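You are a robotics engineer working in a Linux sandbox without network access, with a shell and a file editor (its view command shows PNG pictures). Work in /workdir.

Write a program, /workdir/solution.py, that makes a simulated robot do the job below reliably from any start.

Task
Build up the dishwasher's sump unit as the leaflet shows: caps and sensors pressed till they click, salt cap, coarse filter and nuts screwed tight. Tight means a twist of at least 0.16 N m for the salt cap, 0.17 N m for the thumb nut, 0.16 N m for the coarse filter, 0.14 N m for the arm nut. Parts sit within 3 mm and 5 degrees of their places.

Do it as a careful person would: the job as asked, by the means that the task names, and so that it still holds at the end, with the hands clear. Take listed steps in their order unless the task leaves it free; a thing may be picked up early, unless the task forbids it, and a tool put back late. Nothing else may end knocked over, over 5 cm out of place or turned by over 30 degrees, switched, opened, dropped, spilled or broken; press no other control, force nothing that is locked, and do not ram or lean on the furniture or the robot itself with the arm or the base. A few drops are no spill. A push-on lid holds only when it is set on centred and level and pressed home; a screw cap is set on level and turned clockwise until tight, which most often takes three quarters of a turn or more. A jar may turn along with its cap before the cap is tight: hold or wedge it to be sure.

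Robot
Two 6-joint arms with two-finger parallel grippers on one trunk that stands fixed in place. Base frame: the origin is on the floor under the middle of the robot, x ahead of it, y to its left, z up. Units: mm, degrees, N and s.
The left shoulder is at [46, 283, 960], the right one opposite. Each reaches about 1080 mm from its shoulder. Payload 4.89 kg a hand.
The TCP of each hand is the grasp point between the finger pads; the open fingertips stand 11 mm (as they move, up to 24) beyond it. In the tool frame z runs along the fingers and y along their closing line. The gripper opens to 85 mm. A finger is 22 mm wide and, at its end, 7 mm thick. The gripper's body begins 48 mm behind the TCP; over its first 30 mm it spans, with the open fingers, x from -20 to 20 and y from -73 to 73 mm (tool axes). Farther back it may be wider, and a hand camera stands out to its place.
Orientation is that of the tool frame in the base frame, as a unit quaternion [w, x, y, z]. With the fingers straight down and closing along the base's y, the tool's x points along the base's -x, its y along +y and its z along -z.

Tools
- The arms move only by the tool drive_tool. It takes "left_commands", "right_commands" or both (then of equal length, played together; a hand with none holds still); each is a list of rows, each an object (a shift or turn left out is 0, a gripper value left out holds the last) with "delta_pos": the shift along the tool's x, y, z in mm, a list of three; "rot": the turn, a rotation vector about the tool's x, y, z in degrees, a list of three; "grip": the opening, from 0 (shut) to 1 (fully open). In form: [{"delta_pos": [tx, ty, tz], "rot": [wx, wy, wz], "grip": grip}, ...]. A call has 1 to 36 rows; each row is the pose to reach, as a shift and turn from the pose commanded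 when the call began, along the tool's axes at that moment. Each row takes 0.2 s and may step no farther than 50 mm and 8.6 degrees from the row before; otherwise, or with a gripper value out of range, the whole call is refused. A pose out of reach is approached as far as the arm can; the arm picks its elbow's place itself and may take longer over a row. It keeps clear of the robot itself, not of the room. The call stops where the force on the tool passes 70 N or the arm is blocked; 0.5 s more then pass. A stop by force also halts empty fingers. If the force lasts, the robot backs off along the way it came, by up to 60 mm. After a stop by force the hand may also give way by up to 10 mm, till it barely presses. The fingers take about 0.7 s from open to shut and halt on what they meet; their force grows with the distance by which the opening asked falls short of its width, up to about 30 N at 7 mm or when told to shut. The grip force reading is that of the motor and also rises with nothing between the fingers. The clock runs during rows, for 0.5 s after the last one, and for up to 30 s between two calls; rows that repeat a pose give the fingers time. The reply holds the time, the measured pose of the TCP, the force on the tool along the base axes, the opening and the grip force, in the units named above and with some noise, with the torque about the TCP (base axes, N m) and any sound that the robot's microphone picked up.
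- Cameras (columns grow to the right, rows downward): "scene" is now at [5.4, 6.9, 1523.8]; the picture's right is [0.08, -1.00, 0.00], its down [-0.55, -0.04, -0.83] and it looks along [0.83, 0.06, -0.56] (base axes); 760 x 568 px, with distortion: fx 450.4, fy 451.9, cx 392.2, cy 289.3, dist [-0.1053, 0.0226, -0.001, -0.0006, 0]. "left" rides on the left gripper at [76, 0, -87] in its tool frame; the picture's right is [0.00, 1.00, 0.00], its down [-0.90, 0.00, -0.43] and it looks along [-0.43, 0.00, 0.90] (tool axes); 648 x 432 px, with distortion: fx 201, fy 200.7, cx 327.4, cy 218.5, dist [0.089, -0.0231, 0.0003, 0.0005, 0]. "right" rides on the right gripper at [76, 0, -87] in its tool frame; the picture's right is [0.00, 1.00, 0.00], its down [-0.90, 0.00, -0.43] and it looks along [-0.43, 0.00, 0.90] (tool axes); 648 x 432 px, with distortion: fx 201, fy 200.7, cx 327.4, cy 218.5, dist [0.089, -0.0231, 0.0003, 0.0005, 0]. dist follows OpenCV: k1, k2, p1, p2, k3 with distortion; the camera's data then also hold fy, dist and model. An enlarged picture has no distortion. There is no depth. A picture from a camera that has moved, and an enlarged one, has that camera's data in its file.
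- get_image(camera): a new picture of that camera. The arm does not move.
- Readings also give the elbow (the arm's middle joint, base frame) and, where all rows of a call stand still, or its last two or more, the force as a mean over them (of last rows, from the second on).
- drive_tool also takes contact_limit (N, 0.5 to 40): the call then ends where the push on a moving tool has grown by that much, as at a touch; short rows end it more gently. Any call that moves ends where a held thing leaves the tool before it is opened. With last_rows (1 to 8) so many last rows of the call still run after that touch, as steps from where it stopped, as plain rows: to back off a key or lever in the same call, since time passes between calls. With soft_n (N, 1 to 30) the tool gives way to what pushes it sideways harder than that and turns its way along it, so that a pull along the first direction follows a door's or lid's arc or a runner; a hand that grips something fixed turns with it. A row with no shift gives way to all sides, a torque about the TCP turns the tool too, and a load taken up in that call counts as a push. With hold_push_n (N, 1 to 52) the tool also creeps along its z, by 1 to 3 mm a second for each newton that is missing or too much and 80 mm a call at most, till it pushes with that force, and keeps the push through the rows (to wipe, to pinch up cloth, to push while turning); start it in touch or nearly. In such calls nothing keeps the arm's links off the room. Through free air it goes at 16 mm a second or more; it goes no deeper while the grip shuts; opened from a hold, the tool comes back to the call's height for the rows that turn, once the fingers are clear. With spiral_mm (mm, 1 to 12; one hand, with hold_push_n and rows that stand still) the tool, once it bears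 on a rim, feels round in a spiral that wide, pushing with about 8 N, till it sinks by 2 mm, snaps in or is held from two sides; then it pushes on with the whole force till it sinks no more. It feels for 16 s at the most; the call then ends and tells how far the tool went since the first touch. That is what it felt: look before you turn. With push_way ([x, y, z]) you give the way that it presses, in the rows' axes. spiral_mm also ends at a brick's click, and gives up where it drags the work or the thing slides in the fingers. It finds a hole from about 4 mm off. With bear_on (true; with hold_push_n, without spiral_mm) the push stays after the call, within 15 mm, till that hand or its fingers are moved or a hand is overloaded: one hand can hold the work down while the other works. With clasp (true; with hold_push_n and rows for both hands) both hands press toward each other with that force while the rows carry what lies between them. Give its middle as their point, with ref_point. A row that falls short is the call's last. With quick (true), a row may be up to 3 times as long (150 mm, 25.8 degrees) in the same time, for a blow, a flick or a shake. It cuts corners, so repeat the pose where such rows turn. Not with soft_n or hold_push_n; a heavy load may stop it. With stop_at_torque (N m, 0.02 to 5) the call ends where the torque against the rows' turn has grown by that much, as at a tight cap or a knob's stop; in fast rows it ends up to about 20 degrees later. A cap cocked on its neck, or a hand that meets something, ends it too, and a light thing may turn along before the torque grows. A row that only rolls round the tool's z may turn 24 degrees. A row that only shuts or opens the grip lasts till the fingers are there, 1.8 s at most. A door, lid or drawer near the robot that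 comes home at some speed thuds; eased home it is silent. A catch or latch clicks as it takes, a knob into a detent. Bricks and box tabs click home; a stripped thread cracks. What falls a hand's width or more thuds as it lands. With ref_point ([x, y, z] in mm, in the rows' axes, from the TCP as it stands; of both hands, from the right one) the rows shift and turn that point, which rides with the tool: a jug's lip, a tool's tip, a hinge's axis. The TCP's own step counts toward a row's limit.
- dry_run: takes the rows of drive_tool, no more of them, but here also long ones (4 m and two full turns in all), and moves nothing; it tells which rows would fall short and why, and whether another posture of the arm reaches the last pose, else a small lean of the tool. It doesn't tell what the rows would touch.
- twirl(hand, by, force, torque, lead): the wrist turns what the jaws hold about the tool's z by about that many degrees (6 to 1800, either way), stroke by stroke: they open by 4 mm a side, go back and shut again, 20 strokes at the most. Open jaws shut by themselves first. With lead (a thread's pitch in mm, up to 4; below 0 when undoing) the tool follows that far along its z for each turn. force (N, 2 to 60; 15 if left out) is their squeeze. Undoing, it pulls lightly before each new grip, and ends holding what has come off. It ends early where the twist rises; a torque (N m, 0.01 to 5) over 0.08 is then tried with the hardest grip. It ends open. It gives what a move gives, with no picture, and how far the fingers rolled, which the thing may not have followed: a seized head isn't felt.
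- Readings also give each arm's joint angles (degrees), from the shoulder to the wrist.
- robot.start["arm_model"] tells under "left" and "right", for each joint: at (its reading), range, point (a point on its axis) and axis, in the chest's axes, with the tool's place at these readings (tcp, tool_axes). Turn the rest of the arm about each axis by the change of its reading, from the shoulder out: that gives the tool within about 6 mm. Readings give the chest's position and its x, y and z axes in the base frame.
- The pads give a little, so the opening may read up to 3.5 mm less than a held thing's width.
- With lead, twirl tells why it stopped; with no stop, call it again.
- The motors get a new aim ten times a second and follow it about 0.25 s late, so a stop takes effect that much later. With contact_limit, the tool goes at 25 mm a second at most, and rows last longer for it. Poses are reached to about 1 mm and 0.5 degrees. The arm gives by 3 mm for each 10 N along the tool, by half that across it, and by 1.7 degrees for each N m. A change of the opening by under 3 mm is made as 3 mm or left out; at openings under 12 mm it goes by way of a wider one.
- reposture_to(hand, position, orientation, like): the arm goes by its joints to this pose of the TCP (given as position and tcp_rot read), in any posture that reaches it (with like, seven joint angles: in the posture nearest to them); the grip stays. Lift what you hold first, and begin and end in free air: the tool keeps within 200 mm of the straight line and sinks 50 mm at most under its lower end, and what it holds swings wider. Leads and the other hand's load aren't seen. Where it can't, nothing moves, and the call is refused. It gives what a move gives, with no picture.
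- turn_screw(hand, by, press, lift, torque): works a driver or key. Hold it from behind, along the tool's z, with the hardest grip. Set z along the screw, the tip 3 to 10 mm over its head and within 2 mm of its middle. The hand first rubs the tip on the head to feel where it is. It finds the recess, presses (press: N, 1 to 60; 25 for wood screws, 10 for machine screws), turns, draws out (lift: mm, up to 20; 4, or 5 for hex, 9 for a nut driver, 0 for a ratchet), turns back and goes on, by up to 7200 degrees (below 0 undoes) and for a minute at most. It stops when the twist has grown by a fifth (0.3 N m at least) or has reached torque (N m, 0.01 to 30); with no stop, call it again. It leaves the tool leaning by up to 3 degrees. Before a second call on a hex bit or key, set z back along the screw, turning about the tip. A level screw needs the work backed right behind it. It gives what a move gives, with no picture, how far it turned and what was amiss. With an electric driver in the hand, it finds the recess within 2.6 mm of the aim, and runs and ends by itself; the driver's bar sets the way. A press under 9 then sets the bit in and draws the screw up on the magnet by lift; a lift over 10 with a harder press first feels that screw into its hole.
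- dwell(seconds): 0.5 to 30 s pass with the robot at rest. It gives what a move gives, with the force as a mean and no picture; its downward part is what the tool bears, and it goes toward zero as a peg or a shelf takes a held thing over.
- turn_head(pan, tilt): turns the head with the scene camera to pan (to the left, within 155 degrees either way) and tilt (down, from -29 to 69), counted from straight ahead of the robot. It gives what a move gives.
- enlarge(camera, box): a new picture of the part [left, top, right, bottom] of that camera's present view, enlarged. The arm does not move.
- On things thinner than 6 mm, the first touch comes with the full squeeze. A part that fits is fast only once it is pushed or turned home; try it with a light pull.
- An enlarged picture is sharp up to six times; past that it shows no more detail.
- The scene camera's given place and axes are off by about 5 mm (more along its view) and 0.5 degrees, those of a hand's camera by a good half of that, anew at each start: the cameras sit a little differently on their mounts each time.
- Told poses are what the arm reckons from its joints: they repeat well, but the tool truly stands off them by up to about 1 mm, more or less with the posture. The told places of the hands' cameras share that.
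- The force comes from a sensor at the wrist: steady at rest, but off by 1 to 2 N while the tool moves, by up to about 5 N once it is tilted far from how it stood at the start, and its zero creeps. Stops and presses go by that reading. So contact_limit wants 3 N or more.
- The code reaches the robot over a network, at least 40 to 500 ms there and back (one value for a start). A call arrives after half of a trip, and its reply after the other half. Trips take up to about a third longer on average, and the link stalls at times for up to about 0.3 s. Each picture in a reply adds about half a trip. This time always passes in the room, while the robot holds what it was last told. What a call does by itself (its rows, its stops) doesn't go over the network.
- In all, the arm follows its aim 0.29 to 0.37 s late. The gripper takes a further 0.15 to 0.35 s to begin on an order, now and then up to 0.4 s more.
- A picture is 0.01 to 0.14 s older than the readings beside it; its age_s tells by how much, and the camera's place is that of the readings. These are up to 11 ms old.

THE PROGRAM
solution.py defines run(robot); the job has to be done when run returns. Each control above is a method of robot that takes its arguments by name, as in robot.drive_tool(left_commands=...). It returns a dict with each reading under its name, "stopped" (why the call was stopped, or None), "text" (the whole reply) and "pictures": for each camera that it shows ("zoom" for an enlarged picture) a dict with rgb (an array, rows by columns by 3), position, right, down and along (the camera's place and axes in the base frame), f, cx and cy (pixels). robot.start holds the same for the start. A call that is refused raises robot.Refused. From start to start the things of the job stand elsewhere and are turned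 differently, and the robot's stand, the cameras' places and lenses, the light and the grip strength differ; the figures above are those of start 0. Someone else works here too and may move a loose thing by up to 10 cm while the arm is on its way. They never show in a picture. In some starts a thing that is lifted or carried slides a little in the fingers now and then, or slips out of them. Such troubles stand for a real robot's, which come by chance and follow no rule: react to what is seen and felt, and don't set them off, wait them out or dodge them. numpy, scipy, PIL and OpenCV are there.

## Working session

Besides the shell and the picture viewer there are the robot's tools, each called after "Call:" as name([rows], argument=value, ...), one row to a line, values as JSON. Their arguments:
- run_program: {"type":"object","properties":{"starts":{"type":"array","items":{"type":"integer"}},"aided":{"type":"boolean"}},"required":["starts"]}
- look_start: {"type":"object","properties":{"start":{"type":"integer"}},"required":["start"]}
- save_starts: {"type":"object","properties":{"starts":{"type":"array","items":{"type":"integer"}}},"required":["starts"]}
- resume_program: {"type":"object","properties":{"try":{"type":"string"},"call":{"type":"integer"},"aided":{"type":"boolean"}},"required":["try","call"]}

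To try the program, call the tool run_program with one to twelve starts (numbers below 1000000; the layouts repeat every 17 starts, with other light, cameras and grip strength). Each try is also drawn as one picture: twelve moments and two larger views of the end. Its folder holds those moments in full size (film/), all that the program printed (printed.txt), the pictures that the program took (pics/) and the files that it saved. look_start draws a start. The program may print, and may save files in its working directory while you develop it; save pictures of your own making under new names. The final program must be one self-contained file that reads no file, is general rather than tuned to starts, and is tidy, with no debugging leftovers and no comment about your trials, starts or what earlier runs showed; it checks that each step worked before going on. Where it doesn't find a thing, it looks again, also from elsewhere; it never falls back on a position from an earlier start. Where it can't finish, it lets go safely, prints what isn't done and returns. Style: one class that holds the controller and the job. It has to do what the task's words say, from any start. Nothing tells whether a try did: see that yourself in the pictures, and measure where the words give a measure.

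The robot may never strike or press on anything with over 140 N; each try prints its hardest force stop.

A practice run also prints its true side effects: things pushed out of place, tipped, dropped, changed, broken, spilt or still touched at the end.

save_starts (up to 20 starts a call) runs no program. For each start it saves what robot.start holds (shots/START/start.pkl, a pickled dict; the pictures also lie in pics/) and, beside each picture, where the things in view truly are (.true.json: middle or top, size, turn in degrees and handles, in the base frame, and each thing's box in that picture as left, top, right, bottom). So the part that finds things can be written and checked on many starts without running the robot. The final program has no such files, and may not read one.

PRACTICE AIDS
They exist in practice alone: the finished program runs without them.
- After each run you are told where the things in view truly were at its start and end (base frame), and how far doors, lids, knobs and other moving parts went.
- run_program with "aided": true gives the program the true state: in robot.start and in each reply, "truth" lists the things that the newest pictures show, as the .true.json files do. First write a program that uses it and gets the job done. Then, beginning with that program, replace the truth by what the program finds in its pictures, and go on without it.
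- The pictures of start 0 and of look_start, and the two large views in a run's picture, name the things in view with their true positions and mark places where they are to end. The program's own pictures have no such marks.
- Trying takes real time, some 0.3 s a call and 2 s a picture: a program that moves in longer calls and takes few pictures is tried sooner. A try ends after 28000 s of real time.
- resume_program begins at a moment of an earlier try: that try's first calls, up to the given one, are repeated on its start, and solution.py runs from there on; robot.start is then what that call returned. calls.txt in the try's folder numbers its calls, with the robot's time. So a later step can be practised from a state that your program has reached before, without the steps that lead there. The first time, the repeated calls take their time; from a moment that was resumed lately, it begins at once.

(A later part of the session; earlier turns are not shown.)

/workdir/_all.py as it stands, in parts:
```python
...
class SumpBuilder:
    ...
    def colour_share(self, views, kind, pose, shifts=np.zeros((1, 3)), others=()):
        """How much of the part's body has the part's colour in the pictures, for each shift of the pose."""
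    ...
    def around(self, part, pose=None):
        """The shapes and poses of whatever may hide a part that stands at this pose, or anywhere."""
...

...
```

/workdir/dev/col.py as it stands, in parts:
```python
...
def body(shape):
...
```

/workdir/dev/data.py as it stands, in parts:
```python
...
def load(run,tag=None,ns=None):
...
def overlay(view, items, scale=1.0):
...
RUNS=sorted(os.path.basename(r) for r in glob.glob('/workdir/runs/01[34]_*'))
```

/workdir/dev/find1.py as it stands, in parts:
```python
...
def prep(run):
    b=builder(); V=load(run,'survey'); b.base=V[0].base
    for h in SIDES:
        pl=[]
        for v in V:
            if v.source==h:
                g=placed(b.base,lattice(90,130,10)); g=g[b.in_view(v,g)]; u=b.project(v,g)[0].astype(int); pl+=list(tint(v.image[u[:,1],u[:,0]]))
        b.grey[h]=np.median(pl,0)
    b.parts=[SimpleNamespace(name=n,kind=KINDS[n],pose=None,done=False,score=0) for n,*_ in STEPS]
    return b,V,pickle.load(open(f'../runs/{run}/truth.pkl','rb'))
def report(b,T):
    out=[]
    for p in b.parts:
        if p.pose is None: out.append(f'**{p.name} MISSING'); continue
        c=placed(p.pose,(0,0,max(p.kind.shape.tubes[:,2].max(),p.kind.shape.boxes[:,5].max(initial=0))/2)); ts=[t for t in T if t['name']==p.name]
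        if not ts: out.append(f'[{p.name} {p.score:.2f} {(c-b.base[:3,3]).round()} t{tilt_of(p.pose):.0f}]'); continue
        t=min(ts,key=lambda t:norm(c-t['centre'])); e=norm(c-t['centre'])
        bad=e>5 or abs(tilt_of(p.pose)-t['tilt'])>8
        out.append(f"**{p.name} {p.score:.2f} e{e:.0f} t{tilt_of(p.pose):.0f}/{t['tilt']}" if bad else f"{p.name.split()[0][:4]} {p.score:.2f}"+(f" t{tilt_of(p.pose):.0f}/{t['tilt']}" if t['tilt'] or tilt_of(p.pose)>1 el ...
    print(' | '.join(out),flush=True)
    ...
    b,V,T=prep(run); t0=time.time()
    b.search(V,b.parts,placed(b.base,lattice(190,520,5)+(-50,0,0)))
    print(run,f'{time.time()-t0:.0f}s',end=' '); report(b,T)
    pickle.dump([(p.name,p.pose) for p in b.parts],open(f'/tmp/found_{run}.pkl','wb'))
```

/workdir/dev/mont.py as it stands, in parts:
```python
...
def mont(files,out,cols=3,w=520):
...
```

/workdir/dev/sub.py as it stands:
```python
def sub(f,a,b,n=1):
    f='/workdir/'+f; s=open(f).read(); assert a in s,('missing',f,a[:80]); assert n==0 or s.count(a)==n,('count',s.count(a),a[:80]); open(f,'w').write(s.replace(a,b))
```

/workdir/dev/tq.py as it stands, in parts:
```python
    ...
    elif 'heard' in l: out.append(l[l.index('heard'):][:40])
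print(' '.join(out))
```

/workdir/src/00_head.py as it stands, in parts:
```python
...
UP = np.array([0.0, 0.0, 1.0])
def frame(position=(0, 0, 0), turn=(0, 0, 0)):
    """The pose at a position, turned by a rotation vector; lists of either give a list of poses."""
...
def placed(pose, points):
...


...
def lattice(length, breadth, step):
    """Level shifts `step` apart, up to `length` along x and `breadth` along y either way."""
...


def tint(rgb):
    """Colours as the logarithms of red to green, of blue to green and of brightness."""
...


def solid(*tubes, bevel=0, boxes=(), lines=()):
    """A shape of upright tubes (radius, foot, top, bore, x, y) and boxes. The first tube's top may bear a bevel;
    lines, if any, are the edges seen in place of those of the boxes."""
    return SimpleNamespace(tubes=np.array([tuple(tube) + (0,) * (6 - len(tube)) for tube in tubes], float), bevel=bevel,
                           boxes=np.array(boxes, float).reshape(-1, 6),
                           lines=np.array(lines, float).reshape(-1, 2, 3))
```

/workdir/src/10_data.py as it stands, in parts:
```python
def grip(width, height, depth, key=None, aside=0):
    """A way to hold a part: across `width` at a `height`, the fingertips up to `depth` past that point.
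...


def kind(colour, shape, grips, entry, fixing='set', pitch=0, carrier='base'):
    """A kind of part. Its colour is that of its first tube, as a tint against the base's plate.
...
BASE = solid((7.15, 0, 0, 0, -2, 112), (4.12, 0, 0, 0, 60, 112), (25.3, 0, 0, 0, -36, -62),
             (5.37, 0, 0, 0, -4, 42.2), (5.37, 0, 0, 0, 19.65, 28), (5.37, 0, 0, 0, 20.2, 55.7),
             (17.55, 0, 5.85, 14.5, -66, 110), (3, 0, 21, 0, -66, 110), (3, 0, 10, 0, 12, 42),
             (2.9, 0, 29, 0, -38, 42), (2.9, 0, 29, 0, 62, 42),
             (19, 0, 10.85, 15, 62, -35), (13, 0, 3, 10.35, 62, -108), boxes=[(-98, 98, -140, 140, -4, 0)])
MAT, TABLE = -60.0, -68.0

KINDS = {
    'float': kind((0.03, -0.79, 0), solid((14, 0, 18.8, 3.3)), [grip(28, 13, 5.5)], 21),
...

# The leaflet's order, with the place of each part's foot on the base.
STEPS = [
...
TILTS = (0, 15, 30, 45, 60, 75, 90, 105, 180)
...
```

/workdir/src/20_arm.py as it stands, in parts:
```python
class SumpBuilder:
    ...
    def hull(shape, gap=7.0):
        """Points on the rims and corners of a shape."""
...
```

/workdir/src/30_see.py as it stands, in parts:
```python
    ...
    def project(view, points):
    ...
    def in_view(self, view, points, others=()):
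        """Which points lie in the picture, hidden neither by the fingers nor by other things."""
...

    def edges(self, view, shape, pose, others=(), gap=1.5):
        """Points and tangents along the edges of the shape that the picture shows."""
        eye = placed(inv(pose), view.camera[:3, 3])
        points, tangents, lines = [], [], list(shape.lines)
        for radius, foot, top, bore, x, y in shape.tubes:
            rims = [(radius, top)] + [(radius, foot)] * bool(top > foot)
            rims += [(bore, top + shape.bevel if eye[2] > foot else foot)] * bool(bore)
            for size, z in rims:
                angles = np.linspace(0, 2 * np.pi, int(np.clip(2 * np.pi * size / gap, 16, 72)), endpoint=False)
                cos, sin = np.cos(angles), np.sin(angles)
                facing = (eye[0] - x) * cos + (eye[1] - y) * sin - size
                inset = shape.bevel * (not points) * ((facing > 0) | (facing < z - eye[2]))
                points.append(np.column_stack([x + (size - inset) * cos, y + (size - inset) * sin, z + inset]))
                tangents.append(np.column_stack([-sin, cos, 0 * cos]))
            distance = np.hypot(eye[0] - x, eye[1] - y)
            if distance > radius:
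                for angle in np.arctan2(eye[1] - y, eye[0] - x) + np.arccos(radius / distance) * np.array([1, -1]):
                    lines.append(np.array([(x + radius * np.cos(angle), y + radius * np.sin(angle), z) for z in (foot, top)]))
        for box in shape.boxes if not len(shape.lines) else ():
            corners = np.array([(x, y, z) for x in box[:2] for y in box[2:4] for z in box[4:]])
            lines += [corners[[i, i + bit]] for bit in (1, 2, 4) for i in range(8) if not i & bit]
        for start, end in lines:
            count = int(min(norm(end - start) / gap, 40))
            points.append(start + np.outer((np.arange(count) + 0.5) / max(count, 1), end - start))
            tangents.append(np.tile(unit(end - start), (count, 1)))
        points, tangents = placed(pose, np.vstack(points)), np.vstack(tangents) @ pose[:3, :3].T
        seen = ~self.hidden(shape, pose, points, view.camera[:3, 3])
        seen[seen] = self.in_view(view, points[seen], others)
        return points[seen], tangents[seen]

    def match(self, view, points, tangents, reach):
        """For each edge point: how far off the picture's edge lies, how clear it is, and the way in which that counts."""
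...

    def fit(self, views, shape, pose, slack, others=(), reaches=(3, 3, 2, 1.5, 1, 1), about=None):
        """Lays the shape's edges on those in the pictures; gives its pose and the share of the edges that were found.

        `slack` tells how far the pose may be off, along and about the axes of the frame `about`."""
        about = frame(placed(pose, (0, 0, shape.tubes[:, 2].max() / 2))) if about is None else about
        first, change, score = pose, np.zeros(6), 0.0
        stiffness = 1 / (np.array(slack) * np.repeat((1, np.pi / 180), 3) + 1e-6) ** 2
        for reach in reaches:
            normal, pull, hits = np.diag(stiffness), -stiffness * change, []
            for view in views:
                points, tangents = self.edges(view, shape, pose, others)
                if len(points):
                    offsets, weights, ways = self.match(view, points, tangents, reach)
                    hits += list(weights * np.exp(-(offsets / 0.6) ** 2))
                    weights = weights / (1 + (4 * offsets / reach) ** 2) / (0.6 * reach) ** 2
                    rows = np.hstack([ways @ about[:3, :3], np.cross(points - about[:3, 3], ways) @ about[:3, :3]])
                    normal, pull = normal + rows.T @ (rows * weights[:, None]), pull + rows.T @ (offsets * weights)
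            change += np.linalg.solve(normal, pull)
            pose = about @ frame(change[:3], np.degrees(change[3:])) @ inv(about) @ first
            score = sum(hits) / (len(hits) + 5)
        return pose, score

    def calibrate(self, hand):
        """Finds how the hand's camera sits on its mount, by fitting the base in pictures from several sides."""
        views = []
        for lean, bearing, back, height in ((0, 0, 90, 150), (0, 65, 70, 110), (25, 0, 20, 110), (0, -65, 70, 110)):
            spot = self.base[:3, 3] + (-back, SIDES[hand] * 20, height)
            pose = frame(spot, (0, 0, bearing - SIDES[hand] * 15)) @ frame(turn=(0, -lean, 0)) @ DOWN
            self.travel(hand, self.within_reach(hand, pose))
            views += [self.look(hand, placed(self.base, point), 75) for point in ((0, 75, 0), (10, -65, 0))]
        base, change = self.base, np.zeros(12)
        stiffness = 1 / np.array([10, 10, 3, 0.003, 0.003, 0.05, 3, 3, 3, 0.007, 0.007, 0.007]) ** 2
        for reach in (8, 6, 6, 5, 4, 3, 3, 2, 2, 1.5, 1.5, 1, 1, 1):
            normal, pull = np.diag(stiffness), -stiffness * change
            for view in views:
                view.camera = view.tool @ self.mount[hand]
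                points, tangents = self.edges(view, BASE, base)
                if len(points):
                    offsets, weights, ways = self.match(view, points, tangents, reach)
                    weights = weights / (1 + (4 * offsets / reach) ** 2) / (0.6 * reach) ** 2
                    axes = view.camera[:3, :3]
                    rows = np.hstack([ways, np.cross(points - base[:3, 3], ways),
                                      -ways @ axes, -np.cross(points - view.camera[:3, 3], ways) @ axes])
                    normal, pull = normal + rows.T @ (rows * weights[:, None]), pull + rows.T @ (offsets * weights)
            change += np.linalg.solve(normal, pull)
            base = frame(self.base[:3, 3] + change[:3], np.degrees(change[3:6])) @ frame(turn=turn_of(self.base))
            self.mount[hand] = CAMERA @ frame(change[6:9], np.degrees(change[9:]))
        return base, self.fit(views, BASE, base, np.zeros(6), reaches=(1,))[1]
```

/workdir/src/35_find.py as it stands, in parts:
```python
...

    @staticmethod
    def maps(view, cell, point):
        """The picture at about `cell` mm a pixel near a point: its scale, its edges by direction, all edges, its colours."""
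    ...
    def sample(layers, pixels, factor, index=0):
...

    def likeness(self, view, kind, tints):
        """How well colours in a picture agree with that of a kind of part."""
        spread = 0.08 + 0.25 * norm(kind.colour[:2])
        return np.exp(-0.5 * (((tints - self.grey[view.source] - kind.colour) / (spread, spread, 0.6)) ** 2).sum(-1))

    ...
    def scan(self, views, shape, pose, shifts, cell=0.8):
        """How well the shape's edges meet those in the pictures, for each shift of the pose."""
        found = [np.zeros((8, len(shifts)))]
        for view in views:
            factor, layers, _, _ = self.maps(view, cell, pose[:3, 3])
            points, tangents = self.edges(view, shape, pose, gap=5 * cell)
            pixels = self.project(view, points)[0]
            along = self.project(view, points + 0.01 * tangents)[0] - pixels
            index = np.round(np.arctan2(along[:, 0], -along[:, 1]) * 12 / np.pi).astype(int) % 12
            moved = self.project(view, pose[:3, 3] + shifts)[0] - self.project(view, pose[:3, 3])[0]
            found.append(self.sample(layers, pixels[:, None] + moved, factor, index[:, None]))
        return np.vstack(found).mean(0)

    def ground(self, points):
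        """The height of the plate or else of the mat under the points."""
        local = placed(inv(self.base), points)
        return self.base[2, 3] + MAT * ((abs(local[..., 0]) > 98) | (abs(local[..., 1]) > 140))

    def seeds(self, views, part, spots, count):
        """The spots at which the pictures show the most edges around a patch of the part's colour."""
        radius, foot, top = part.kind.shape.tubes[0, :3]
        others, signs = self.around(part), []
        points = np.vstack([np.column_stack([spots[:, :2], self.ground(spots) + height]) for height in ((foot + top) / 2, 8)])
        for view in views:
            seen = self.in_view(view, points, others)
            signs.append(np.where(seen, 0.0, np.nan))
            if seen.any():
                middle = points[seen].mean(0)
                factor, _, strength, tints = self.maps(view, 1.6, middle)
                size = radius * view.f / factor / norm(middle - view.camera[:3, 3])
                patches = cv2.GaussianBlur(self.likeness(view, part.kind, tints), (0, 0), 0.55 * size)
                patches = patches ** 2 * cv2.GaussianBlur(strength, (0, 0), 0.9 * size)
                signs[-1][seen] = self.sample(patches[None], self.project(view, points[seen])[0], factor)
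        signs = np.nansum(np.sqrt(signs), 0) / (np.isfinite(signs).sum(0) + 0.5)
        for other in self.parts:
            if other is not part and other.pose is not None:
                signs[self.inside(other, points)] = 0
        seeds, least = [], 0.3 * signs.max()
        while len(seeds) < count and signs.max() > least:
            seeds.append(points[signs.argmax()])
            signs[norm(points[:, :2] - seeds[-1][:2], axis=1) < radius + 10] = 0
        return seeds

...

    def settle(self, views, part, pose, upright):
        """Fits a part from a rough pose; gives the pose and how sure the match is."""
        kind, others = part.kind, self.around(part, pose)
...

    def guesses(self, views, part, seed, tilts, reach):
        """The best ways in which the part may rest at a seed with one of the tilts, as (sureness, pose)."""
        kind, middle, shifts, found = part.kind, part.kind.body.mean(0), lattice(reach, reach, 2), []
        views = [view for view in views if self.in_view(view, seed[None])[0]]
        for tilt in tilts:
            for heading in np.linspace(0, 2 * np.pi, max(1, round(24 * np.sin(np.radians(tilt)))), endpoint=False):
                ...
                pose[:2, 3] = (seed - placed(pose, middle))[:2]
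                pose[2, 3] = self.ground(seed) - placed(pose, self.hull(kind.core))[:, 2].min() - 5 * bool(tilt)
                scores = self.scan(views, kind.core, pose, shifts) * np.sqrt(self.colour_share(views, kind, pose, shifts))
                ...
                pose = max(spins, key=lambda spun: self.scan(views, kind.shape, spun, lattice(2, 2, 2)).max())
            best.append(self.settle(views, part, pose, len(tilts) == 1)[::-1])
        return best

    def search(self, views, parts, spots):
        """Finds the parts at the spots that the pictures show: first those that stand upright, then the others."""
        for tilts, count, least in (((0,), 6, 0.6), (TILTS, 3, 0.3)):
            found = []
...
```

View /tmp/m.png

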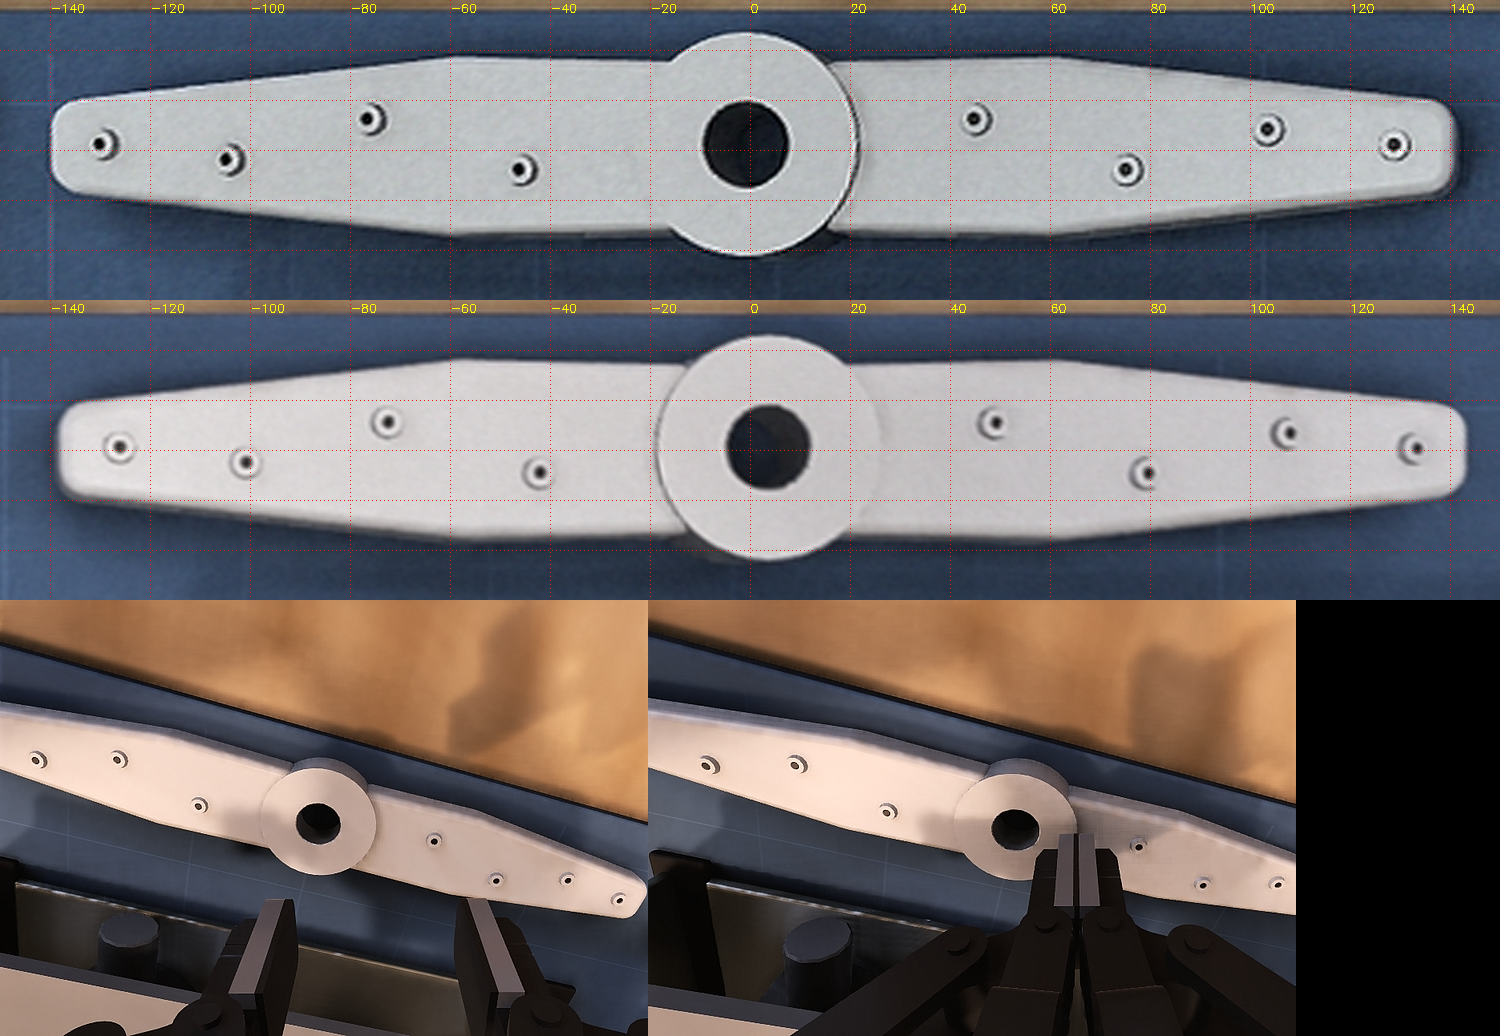

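```bash
cd /workdir && cat > /tmp/e.py <<'EOF'
import sys; sys.path.insert(0,'/workdir/dev')
from sub import sub
s=open('/workdir/src/10_data.py').read()
a=s.index('KINDS = {'); b=s.index("# The leaflet's order")
s=s[:a]+'''WING = [(17, 15), (18, 60), (9.5, 135)]

KINDS = {
    'float': kind((0.03, -0.79, 0), solid((14, 0.4, 19, 3)), [grip(28, 13, 5.5)], 21),
    'check valve': kind((0.89, -0.06, -0.8), solid((10, 0, 23.7), (6, 24.7, 24.7), bevel=1), [grip(20, 21, 2.7)], 17),
    'float dome': kind((0.03, -0.02, -0.9), solid((21.5, 0.3, 31.8), bevel=1.2), [grip(43, 22, 10)], 21, 'click'),
    'valve cap': kind((-0.02, 0, 0.4), solid((17.5, 0.5, 18.1), bevel=1.3), [grip(35, 11, 7)], 12, 'click'),
    'heat probe': kind((-0.4, -0.43, -0.6), solid((9, 22.3, 39.2), (3.7, 0, 22.3), (5, 40.2, 40.2, 3.3), bevel=1),
                       [grip(18, 32, 7)], 22, 'click'),
    'soil sensor': kind((0.42, -0.74, -0.2), solid((12, 17, 33.8), (7, 0, 17), (5, 34.8, 34.8, 3.3), bevel=1),
                        [grip(24, 26.5, 7)], 17, 'click'),
    'salt cap': kind((-0.26, 0.33, -0.1), solid((24, 0, 18.8), bevel=1.2), [grip(48, 11, 7)], 11, 'screw', 4),
    'diverter disc': kind((-0.57, 0, -0.3), solid((26, 0, 4), (8, 4, 15, 3.3), (5.3, 4, 4, 0, 0, 17), (5.3, 4, 4, 0, 0, -17)),
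                          [grip(16, 10.5, 5)], 10),
    'diverter cover': kind((0, -0.02, 0.25), solid((33, 0, 18.8), (14, 18.8, 47), (8, 47, 69.3), (3, 69.3, 82),
                                                   (9, 0, 20, 3.4, 50, 0), (9, 0, 20, 3.4, -50, 0), bevel=1.2),
                           [grip(28, 36, 10)], 29),
    'thumb nut': kind((0.1, -0.65, -0.1), solid((12.3, 5, 14.6, 3.4), (7.5, 0, 5), bevel=0.5), [grip(24, 9.5, 6)], 9, 'screw', 1),
    'fine filter': kind((-0.04, 0.04, -0.7), solid((24.6, 0, 50, 21), (25.1, 50, 58.2, 21)), [grip(50, 54, 5)], 50),
    'steel screen': kind((0, -0.04, 0.1), solid((50, 0, 2.7, 25.6), (29, 2.7, 12.7, 25.6)), [grip(58, 8, 4.1)], 9),
    'coarse filter': kind((-0.26, 0.29, -0.3), solid((29, 40.2, 43.5), (18.2, 0, 40.2), boxes=[(-23.4, 23.4, -5.8, 5.8, 43.5, 58.4)]),
                          [grip(12, 52, 6.5, 0)], 40, 'screw', 4),
    'bearing ring': kind((0.85, -0.08, -0.4), solid((15, 0, 8.1, 9.3)), [grip(30, 4.5, 3)], 35, carrier='diverter cover'),
    'spray arm': kind((-0.03, 0.02, 0.4),
                      solid((22, 0, 16.3, 8.5), boxes=[(-17, 17, -75, 75, 1, 12), (-10, 10, -139, 139, 1, 12)],
                            lines=[[(x * i, y * j, 12.1) for x, y in WING[k:k + 2]] for i in (1, -1) for j in (1, -1) for k in (0, 1)]),
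                      [grip(44, 9, 7, 90), grip(35, 6, 4, 90, 38)], 27, carrier='diverter cover'),
    'arm nut': kind((0.02, 0, -1.1), solid((14, 0.5, 16.4), bevel=1.2), [grip(28, 10, 7)], 11, 'screw', 1, 'diverter cover'),
}

'''+s[b:]
open('/workdir/src/10_data.py','w').write(s)
s=open('/workdir/src/35_find.py').read()
a=s.index('    def seeds('); b=s.index('    @staticmethod\n    def inside')
s=s[:a]+'''    def seeds(self, views, part, spots, count, upright):
        """The spots at which the pictures best show the part's colour within its rim, or within any edges."""
        radius, foot, top = part.kind.shape.tubes[0, :3]
        heights = [top] if upright else [(foot + top) / 2, min(radius, 12)]
        points = np.vstack([np.column_stack([spots[:, :2], self.ground(spots) + height]) for height in heights])
        points = points[~self.taken(points, part)]
        angles = np.radians(np.arange(0, 360, 18))
        rim = radius * np.column_stack([np.cos(angles), np.sin(angles), 0 * angles])
        total, times = np.zeros(len(points)), np.full(len(points), 0.5)
        for view in views:
            seen = np.flatnonzero(self.in_view(view, points, self.around(part)))
            if len(seen):
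                middle = points[seen].mean(0)
                factor, layers, strength, tints = self.maps(view, 1.3, middle)
                size = radius * view.f / factor / norm(middle - view.camera[:3, 3])
                pixels = self.project(view, points[seen])[0]
                colour = cv2.GaussianBlur(self.likeness(view, part.kind, tints), (0, 0), 0.55 * size)
                colour = self.sample(colour[None], pixels, factor)
                times[seen] += 1
                seen, pixels, colour = seen[colour > 0.1], pixels[colour > 0.1], colour[colour > 0.1]
                if upright:
                    index = self.directions(view, middle + rim, np.cross(UP, rim))
                    edges = self.sample(layers, self.project(view, points[seen, None] + rim)[0], factor, index).mean(1)
                    total[seen] += edges * np.minimum(colour, 0.4)
                else:
                    total[seen] += colour * np.sqrt(self.sample(cv2.GaussianBlur(strength, (0, 0), 0.9 * size)[None], pixels, factor))
        signs = total / times
        seeds, least = [], 0.4 * signs.max(initial=0)
        while len(seeds) < count and signs.max(initial=0) > least:
            seeds.append(points[signs.argmax()])
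            signs[norm(points[:, :2] - seeds[-1][:2], axis=1) < radius + 8] = 0
        return seeds

    def taken(self, points, part):
        """Which points lie within the outline of some other part, at about its height."""
        within = np.zeros(len(points), bool)
        for shape, pose in self.around(part)[:-1]:
            x, y, z = placed(inv(pose), points).T
            for radius, foot, top, _, cx, cy in shape.tubes:
                within |= (np.hypot(x - cx, y - cy) < radius + 3) & (z > foot - 12) & (z < top + 12)
            for x0, x1, y0, y1, z0, z1 in shape.boxes:
                within |= (x > x0 - 6) & (x < x1 + 6) & (y > y0 - 6) & (y < y1 + 6) & (z > z0 - 12) & (z < z1 + 25)
        return within

'''+s[s.index('    def settle('):]
s=s.replace('''            pixels = self.project(view, points)[0]
            along = self.project(view, points + 0.01 * tangents)[0] - pixels
            index = np.round(np.arctan2(along[:, 0], -along[:, 1]) * 12 / np.pi).astype(int) % 12
''','''            pixels, index = self.project(view, points)[0], self.directions(view, points, tangents)
''')
s=s.replace('''    def likeness(''','''    def directions(self, view, points, tangents):
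        """The layers of a picture's maps in which edges with these tangents show."""
        along = self.project(view, points + 0.01 * tangents)[0] - self.project(view, points)[0]
        return np.round(np.arctan2(along[:, 0], -along[:, 1]) * 12 / np.pi).astype(int) % 12

    def likeness(''')
s=s.replace('def guesses(self, views, part, seed, tilts, reach):','def guesses(self, views, part, seed, upright):')
s=s.replace('"""The best ways in which the part may rest at a seed with one of the tilts, as (sureness, pose)."""','"""The best ways in which the part may rest at a seed, as (sureness, pose)."""')
s=s.replace("kind, middle, shifts, found = part.kind, part.kind.body.mean(0), lattice(reach, reach, 2), []","kind, middle, found = part.kind, part.kind.body.mean(0), []\n        shifts, hull = lattice(4, 4, 2) if upright else lattice(12, 12, 2), self.hull(kind.core)")
s=s.replace("for tilt in tilts:","for tilt in TILTS[:1] if upright else TILTS:").replace("placed(pose, self.hull(kind.core))[:, 2].min() - 5 * bool(tilt)","(placed(pose, hull)[:, 2].min() + 5 if tilt else 0)").replace("len(tilts) == 1","upright")
a=s.index('        for tilts, count, least in')
s=s[:a]+'''        for upright, count, least in ((True, 4, 0.55), (False, 3, 0.3)):
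            found = []
            for part in {part.name: part for part in parts if part.pose is None}.values():
                for seed in self.seeds(views, part, spots, count, upright):
                    found += [(*guess, part.name) for guess in self.guesses(views, part, seed, upright)]
            for score, pose, name in sorted(found, key=lambda entry: -entry[0]):
                part = next((part for part in parts if part.name == name and part.pose is None), None)
                if part and score > least and not self.taken(placed(pose, part.kind.body.mean(0)[None]), part)[0]:
                    part.pose, part.score = pose, score

'''
open('/workdir/src/35_find.py','w').write(s)
sub('dev/find1.py',"    b.search(V,b.parts,placed(b.base,lattice(190,520,5)+(-50,0,0)))","    spots=placed(b.base,lattice(190,520,3)+(-50,0,0)); b.search(V,b.parts,spots[b.ground(spots)<b.base[2,3]-1])")
EOF
python3 /tmp/e.py; cd dev; export OMP_NUM_THREADS=1 OPENBLAS_NUM_THREADS=1; (python3 find1.py 0 9 2 4 5 > /tmp/f1.txt 2>&1 &); python3 find1.py 1 6 10 13 16; sleep 5; cat /tmp/f1.txt
```

```text
014_start1 64s floa 0.69 t2/0 | **check valve 0.65 e6 t180/0 | floa 0.67 | **valve cap 0.43 e163 t77/0 | **heat probe 0.49 e5 t11/0 | soil 0.55 | **salt cap 0.35 e94 t76/0 | dive 0.65 | dive 0.63 | thum 0.64 | **thumb nut 0.40 e7 t76/90 | **fine filter 0.32 e6 t1/0 | **steel screen 0.39 e868 t87/0 | **coarse filter MISSING | bear 0.58 t22/22 | **spray arm 0.42 e359 t105/0 | [arm nut 0.62 [-190.  401.  -55.] t30]
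014_start10 53s floa 0.73 | chec 0.61 | floa 0.70 t17/21 | valv 0.61 t8/0 | **heat probe 0.51 e14 t94/90 | soil 0.51 t2/0 | **salt cap 0.49 e319 t89/17 | dive 0.72 | dive 0.61 | thum 0.60 t3/0 | thum 0.58 t50/50 | **fine filter MISSING | stee 0.65 | **coarse filter MISSING | bear 0.56 t30/29 | spra 0.75 | [arm nut 0.38 [-51. 188. -52.] t94]
014_start13 47s floa 0.70 | chec 0.59 | floa 0.69 | **valve cap MISSING | heat 0.52 t1/0 | soil 0.54 t2/0 | salt 0.65 | dive 0.50 t19/19 | dive 0.52 | thum 0.63 | thum 0.62 | **fine filter 0.33 e8 t13/0 | stee 0.67 | **coarse filter MISSING | bear 0.51 t2/0 | spra 0.80 | [arm nut 0.54 [-135.  421.  -59.] t172]
014_start16 28s floa 0.75 | chec 0.62 | floa 0.85 | valv 0.64 | heat 0.51 t2/0 | soil 0.52 t2/0 | salt 0.66 | dive 0.72 | dive 0.61 | thum 0.56 t3/0 | thum 0.54 t96/90 | fine 0.55 | stee 0.60 | **coarse filter MISSING | bear 0.56 | spra 0.76 | [arm nut 0.70 [-160.  364.  -52.] t0]
014_start6 41s floa 0.72 | chec 0.55 | floa 0.85 | **valve cap 0.46 e106 t77/0 | heat 0.55 | soil 0.56 t2/0 | salt 0.64 | dive 0.85 | dive 0.58 | thum 0.66 | thum 0.48 t94/90 | fine 0.46 t2/0 | **steel screen 0.36 e48 t75/0 | **coarse filter 0.31 e299 t90/0 | bear 0.48 t19/24 | spra 0.62 | [arm nut 0.78 [-115.  405.  -52.] t0]
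013_start0 26s floa 0.74 | chec 0.66 | floa 0.78 | valv 0.60 | **heat probe 0.56 e5 t85/90 | soil 0.56 | salt 0.68 | dive 0.72 | dive 0.68 | thum 0.58 | **thumb nut 0.56 e2 t21/37 | **fine filter 0.31 e356 t91/0 | stee 0.70 | coar 0.60 | bear 0.71 t20/19 | spra 0.63 | [arm nut 0.63 [-11. 408. -52.] t0]
013_start9 39s floa 0.71 | chec 0.47 t3/0 | floa 0.90 | valv 0.55 t5/0 | heat 0.56 | soil 0.62 | **salt cap 0.45 e223 t91/0 | dive 0.82 | dive 0.67 | thum 0.70 | thum 0.75 t11/14 | fine 0.56 | stee 0.66 | **coarse filter 0.34 e700 t88/76 | bear 0.71 | spra 0.61 | [arm nut 0.64 [-50. 419. -55.] t19]
014_start2 58s floa 0.65 | **check valve 0.45 e5 t177/0 | floa 0.72 | **valve cap 0.43 e1 t9/0 | **heat probe 0.42 e6 t86/90 | soil 0.49 t2/0 | **salt cap 0.32 e262 t89/0 | dive 0.57 | dive 0.56 | thum 0.63 | thum 0.59 | **fine filter 0.39 e250 t105/0 | stee 0.55 | **coarse filter MISSING | bear 0.50 t17/23 | **spray arm MISSING | [arm nut 0.58 [-184.  416.  -56.] t21]
014_start4 28s floa 0.69 | chec 0.62 | floa 0.76 | valv 0.64 | **heat probe 0.52 e5 t80/90 | soil 0.54 t1/0 | **salt cap 0.39 e333 t89/17 | dive 0.65 | dive 0.59 | thum 0.64 | thum 0.56 | fine 0.58 | stee 0.70 | **coarse filter MISSING | bear 0.59 | spra 0.63 | [arm nut 0.72 [-160.  365.  -52.] t0]
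014_start5 29s floa 0.75 | chec 0.59 | floa 0.73 | valv 0.63 t23/27 | heat 0.59 | soil 0.58 | salt 0.74 | dive 0.72 | dive 0.65 | thum 0.62 | thum 0.56 t36/38 | **fine filter 0.38 e38 t87/0 | stee 0.70 | **coarse filter 0.37 e235 t91/0 | bear 0.64 t27/26 | spra 0.63 | [arm nut 0.67 [ 88. 403. -52.] t0]
```

```bash
cd /workdir/dev && cat > diag.py <<'EOF'
from find1 import *
import collections
R=collections.defaultdict(list)
for run in RUNS:
    b,V,T=prep(run); spots=placed(b.base,lattice(190,520,3)+(-50,0,0)); spots=spots[b.ground(spots)<b.base[2,3]-1]
    for t in T:
        if t['name'] in sys.argv[1:] and t['tilt']==0:
            p=next(p for p in b.parts if p.name==t['name']); S=b.seeds(V,p,spots,8,True)
            k=next((i for i,s in enumerate(S) if norm(s[:2]-t['centre'][:2])<8),'X')
            g=b.guesses(V,p,np.array(t['centre']),True)[0]
            per=[b.fit([v],p.kind.shape,g[1],(2,2,0,0,0,0),b.around(p,g[1])) for v in V if b.in_view(v,np.array([t['centre']]))[0]]
            R[t['name']].append(f"{run[9:]}: r{k} s{g[0]:.2f} c{b.colour_share(V,p.kind,g[1])[0]:.2f} per{np.mean([s for _,s in per]):.2f} d{max(norm(q[:3,3]-g[1][:3,3]) for q,_ in per):.1f}")
for n,r in R.items(): print(n,' | '.join(r))
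EOF
export OMP_NUM_THREADS=1 OPENBLAS_NUM_THREADS=1; (python3 diag.py 'valve cap' 'salt cap' 'check valve' > /tmp/f1.txt 2>&1 &); python3 diag.py 'fine filter' 'coarse filter' 'steel screen' 'spray arm'; cat /tmp/f1.txt
```

```text
fine filter 0: r1 s0.49 c0.33 per0.68 d0.6 | 9: r0 s0.51 c0.41 per0.62 d0.8 | 1: r0 s0.27 c0.31 per0.46 d0.8 | 10: r0 s0.50 c0.39 per0.66 d1.4 | 13: rX s0.52 c0.40 per0.68 d1.0 | 16: r0 s0.54 c0.44 per0.62 d1.1 | 2: r0 s0.47 c0.42 per0.65 d1.3 | 4: r0 s0.57 c0.42 per0.64 d0.6 | 5: r0 s0.39 c0.32 per0.63 d1.0 | 6: r0 s0.44 c0.40 per0.62 d0.9
steel screen 0: r0 s0.70 c0.64 per0.74 d0.4 | 9: r0 s0.67 c0.74 per0.70 d0.5 | 1: r0 s0.46 c0.77 per0.63 d1.6 | 10: r0 s0.65 c0.71 per0.73 d0.4 | 13: r0 s0.67 c0.53 per0.71 d0.3 | 16: r0 s0.60 c0.73 per0.72 d0.5 | 2: r0 s0.55 c0.75 per0.65 d0.5 | 4: r0 s0.70 c0.72 per0.73 d0.3 | 5: r0 s0.70 c0.75 per0.70 d0.2 | 6: r0 s0.55 c0.56 per0.73 d1.1
spray arm 0: r0 s0.62 c0.91 per0.74 d0.7 | 9: r0 s0.61 c0.77 per0.71 d0.4 | 1: r1 s0.39 c0.91 per0.38 d0.4 | 10: r0 s0.76 c0.85 per0.76 d0.2 | 13: r0 s0.80 c0.61 per0.80 d0.0 | 16: r0 s0.76 c0.93 per0.82 d0.3 | 2: r0 s0.32 c0.91 per0.72 d0.9 | 4: r0 s0.63 c0.90 per0.68 d0.7 | 5: r0 s0.63 c0.89 per0.68 d0.4 | 6: r0 s0.62 c0.91 per0.66 d0.4
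coarse filter 0: r0 s0.59 c0.51 per0.61 d0.5 | 1: r0 s0.42 c0.64 per0.48 d1.1 | 10: r0 s0.47 c0.68 per0.52 d0.6 | 13: r0 s0.45 c0.72 per0.53 d0.7 | 16: r0 s0.43 c0.58 per0.45 d0.8 | 2: r0 s0.55 c0.68 per0.54 d0.1 | 4: r0 s0.48 c0.70 per0.49 d0.2 | 5: r0 s0.48 c0.65 per0.52 d0.6 | 6: r0 s0.48 c0.71 per0.52 d0.7
check valve 0: r0 s0.67 c0.38 per0.72 d1.2 | 9: r0 s0.47 c0.52 per0.60 d1.6 | 1: r0 s0.45 c0.60 per0.57 d1.2 | 10: r0 s0.61 c0.39 per0.76 d0.5 | 13: r0 s0.55 c0.45 per0.61 d1.2 | 16: r0 s0.59 c0.46 per0.69 d1.0 | 2: r0 s0.42 c0.55 per0.57 d1.4 | 4: r0 s0.63 c0.58 per0.67 d0.5 | 5: r0 s0.59 c0.47 per0.71 d1.0 | 6: r0 s0.54 c0.35 per0.61 d0.8
valve cap 0: r0 s0.60 c0.83 per0.66 d1.0 | 9: r0 s0.52 c0.64 per0.65 d0.6 | 1: r0 s0.45 c0.88 per0.44 d1.1 | 10: r0 s0.53 c0.81 per0.58 d0.4 | 13: r1 s0.32 c0.33 per0.70 d0.8 | 16: r0 s0.63 c0.82 per0.68 d0.5 | 2: r0 s0.36 c0.86 per0.60 d1.7 | 4: r0 s0.62 c0.70 per0.80 d0.8 | 6: r0 s0.50 c0.60 per0.74 d1.1
salt cap 0: r0 s0.68 c0.65 per0.67 d0.0 | 9: r0 s0.54 c0.83 per0.62 d0.6 | 1: r0 s0.42 c0.78 per0.51 d3.2 | 13: r0 s0.65 c0.55 per0.66 d0.2 | 16: r0 s0.66 c0.74 per0.73 d0.5 | 2: r0 s0.50 c0.80 per0.58 d0.7 | 5: r0 s0.73 c0.63 per0.79 d0.3 | 6: r0 s0.64 c0.61 per0.83 d0.8
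```

```bash
cd /workdir && cat > /tmp/e.py <<'EOF'
import sys; sys.path.insert(0,'/workdir/dev')
from sub import sub
s=open('/workdir/src/30_see.py').read()
a=s.index('    def fit('); b=s.index('    def calibrate')
s=s[:a]+'''    def fit(self, views, shape, pose, slack, others=(), reaches=(3, 3, 2, 1.5, 1, 1), about=None):
        """Lays the shape's edges on those in the pictures; gives its pose and the share of the edges that were found.

        `slack` tells how far the pose may be off, along and about the axes of the frame `about`.
        Of several pictures, each may lie a little off from the others."""
        about = frame(placed(pose, (0, 0, shape.tubes[:, 2].max() / 2))) if about is None else about
        slack = np.concatenate([slack[:3], np.radians(slack[3:]), np.full(3 * len(views), 0.3 * (len(views) > 1))])
        first, change, stiffness, score = pose, np.zeros(len(slack)), 1 / (slack + 1e-6) ** 2, 0.0
        for reach in reaches:
            normal, pull, hits = np.diag(stiffness), -stiffness * change, []
            for number, view in enumerate(views):
                own = slice(6 + 3 * number, 9 + 3 * number)
                points, tangents = self.edges(view, shape, frame(change[own]) @ pose, others)
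                if len(points):
                    offsets, weights, ways = self.match(view, points, tangents, reach)
                    hits += list(weights * np.exp(-(offsets / 0.6) ** 2))
                    weights = weights / (1 + (4 * offsets / reach) ** 2) / (0.6 * reach) ** 2
                    rows = np.zeros((len(points), len(slack)))
                    rows[:, :6] = np.hstack([ways @ about[:3, :3], np.cross(points - about[:3, 3], ways) @ about[:3, :3]])
                    rows[:, own] = ways
                    normal, pull = normal + rows.T @ (rows * weights[:, None]), pull + rows.T @ (offsets * weights)
            change += np.linalg.solve(normal, pull)
            pose = about @ frame(change[:3], np.degrees(change[3:6])) @ inv(about) @ first
            score = sum(hits) / (len(hits) + 5)
        return pose, score

'''+s[b:]
open('/workdir/src/30_see.py','w').write(s)
sub('src/35_find.py','''                    total[seen] += colour * np.sqrt(self.sample(cv2.GaussianBlur(strength, (0, 0), 0.9 * size)[None], pixels, factor))
''','''                    edges = cv2.GaussianBlur(self.unexplained(view, strength, factor, part), (0, 0), 0.8 * size)
                    total[seen] += colour * self.sample(edges[None], pixels, factor)
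''')
sub('src/35_find.py','''    def taken(''','''    def unexplained(self, view, strength, factor, part):
        """A picture's edges without those of the other parts, the base and the mat."""
        known = np.zeros(strength.shape, np.uint8)
        for shape, pose in self.around(part)[:-1] + view.fingers:
            pixels, depth = self.project(view, placed(pose, self.hull(shape)))
            if depth.min() > 10 and len(shape.tubes):
                cv2.fillConvexPoly(known, cv2.convexHull((pixels / factor).astype(np.int32)), 1)
        for shape, pose in ((BASE, self.base), (self.mat, self.bench)):
            for pixel in self.project(view, self.edges(view, shape, pose, gap=1, most=900)[0])[0] / factor:
                cv2.circle(known, pixel.astype(int).tolist(), 2, 1, -1)
        return strength * (1 - cv2.dilate(known, np.ones((5, 5))))

    def taken(''')
sub('src/30_see.py','others=(), gap=1.5):','others=(), gap=1.5, most=40):')
sub('src/30_see.py','/ gap, 40))','/ gap, most))')
sub('src/30_see.py',"placed(pose, np.vstack(points)), np.vstack(tangents)","placed(pose, np.vstack(points)), np.vstack(tangents)")
sub('src/00_head.py',"for tube in tubes], float), bevel=bevel,\n                           boxes","for tube in tubes], float).reshape(-1, 6),\n                           bevel=bevel, boxes")
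sub('src/35_find.py','''        for upright, count, least in ((True, 4, 0.55), (False, 3, 0.3)):
            found = []
            for part in {part.name: part for part in parts if part.pose is None}.values():
                for seed in self.seeds(views, part, spots, count, upright):
''','''        for upright, least in ((True, 0.5), (False, 0.3)):
            found = []
            for part in {part.name: part for part in parts if part.pose is None}.values():
                seeds = self.seeds(views, part, spots, 3 if upright else 1, True)
                if not upright:
                    seeds += [seed for seed in self.seeds(views, part, spots, 3, False)
                              if not any(norm(seed[:2] - first[:2]) < 8 for first in seeds)]
                for seed in seeds:
''')
sub('src/35_find.py','''    def ground(''','''    def find_mat(self, views):
        """The outline of the mat, from the rows and columns of spots that show its colour."""
        grid = lattice(330, 600, 3)
        spots, blue = placed(self.bench, grid + UP * MAT), np.zeros(len(grid), bool)
        for view in views:
            seen = self.in_view(view, spots)
            tints = tint(self.sample(view.image[None], self.project(view, spots[seen])[0], 1))
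            blue[seen] |= norm((tints - self.grey[view.source])[:, :2] - MAT_COLOUR, axis=1) < 0.12
        extent = []
        for axis in (0, 1):
            places, counts = np.unique(grid[blue, axis], return_counts=True)
            extent += list(places[counts > 0.3 * counts.max()][[0, -1]])
        return solid(boxes=[(*extent, TABLE, MAT)])

    def ground(''')
sub('src/10_data.py',"MAT, TABLE = -60.0, -68.0","MAT, TABLE, MAT_COLOUR = -60.0, -68.0, (-0.24, 0.24)")
sub('dev/find1.py',"    b.parts=[","    b.bench=b.base; b.mat=b.find_mat(V)\n    b.parts=[")
sub('dev/find1.py',"print(run,f'{time.time()-t0:.0f}s',end=' ')","print(run[9:],f'{time.time()-t0:.0f}s',b.mat.boxes[0,:4],end=' ')")
sub('dev/find1.py',"""if bad else f"{p.name.split()[0][:4]} {p.score:.2f}"+""","""if bad else f"{p.score*100:.0f}"+""")
sub('dev/find1.py',"' | '.join","' '.join")
EOF
python3 /tmp/e.py; cd dev; export OMP_NUM_THREADS=1 OPENBLAS_NUM_THREADS=1; (python3 find1.py 0 9 2 4 5 > /tmp/f1.txt 2>&1 &); python3 find1.py 1 6 10 13 16; sleep 15; cat /tmp/f1.txt
```

```text
1 49s [-189.  102. -411.  408.] 66 **check valve 0.53 e6 t0/0 86 **valve cap 0.51 e5 t0/0 52 58 **salt cap 0.46 e5 t178/0 82 71 77 **thumb nut 0.41 e7 t76/90 32 **steel screen 0.63 e6 t0/0 **coarse filter 0.38 e6 t1/0 61 t22/22 **spray arm 0.51 e6 t1/0 [arm nut 0.51 [-190.  401.  -55.] t29]
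10 33s [-183.  102. -408.  408.] 84 66 76 t22/21 59 **heat probe 0.55 e14 t94/90 51 57 t15/17 79 63 55 60 t50/50 57 74 53 59 t30/29 78 [arm nut 0.61 [-152.  415.  -54.] t31]
13 26s [-183.  102. -408.  408.] 86 64 76 **valve cap 0.64 e737 t79/0 55 57 67 52 t17/19 61 69 67 64 t1/0 72 52 61 82 [arm nut 0.59 [-135.  419.  -56.] t17]
16 10s [-183.  102. -408.  408.] 87 70 89 70 54 59 74 77 66 55 50 t96/90 64 72 51 64 84 [arm nut 0.86 [-160.  364.  -52.] t0]
6 14s [-183.  102. -408.  408.] 79 67 85 74 60 63 84 85 70 68 50 t94/90 58 74 53 69 t24/24 70 [arm nut 0.80 [-115.  405.  -52.] t0]
0 24s [-183.  102. -408.  408.] 85 72 81 67 **heat probe 0.60 e6 t85/90 62 67 75 70 62 **thumb nut 0.56 e2 t21/37 51 75 61 72 t19/19 77 [arm nut 0.70 [-11. 408. -52.] t0]
9 23s [-183.  102. -408.  408.] 76 52 92 64 60 64 64 86 71 71 75 t11/14 56 72 **coarse filter 0.36 e379 t91/76 77 73 [arm nut 0.65 [-50. 419. -55.] t19]
2 23s [-183.  102. -408.  408.] 80 54 80 **valve cap 0.64 e285 t60/0 **heat probe 0.46 e8 t85/90 58 59 79 68 71 70 61 67 55 69 t24/23 75 [arm nut 0.63 [-184.  416.  -55.] t28]
4 22s [-183.  102. -408.  408.] 85 69 88 82 **heat probe 0.52 e5 t80/90 62 62 t16/17 79 68 68 61 61 75 51 64 71 [arm nut 0.88 [-160.  365.  -52.] t0]
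5 24s [-183.  102. -408.  408.] 83 70 86 75 t26/27 62 63 80 82 68 69 69 t37/38 44 72 53 73 t26/26 71 [arm nut 0.75 [ 88. 404. -52.] t0]
```

```bash
cd /workdir/dev && cat > crop.py <<'EOF'
from find1 import *
def crops(b,V,centre,items,r=45,w=260):
    out=[]
    for v in V:
        c=np.array([centre],float)
        if b.in_view(v,c)[0]:
            u,d=b.project(v,c); h=r*v.f/d[0]; s=w/2/h
            im=overlay(v,items,s); u=((u[0]+.5)*s).astype(int); im=cv2.copyMakeBorder(im,w,w,w,w,0); out.append(im[u[1]+w-w//3:u[1]+w+w//3,u[0]+w//2:u[0]+w+w//2])
    return out
if __name__=='__main__':
    ims=[]
    for a in sys.argv[1:]:
        s,name=a.split(':'); run=[r for r in RUNS if r.endswith('start'+s)][0]; b,V,T=prep(run); F=pickle.load(open(f'/tmp/found_{run}.pkl','rb'))
        t=max([t for t in T if t['name']==name],key=lambda t:t['tilt'])
        c=crops(b,V,t['centre'],[(KINDS[n].shape,p) for n,p in F if p is not None and n==name])[:3]; ims+=c+[c[0]*0]*(3-len(c))
    mont(ims,'/tmp/m.png',6,260)
EOF
python3 crop.py '0:heat probe' '10:heat probe' '2:heat probe' '4:heat probe' '0:thumb nut' '1:thumb nut' '2:valve cap' '13:valve cap' '9:coarse filter' '16:thumb nut'
```

```text
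(no output)
```

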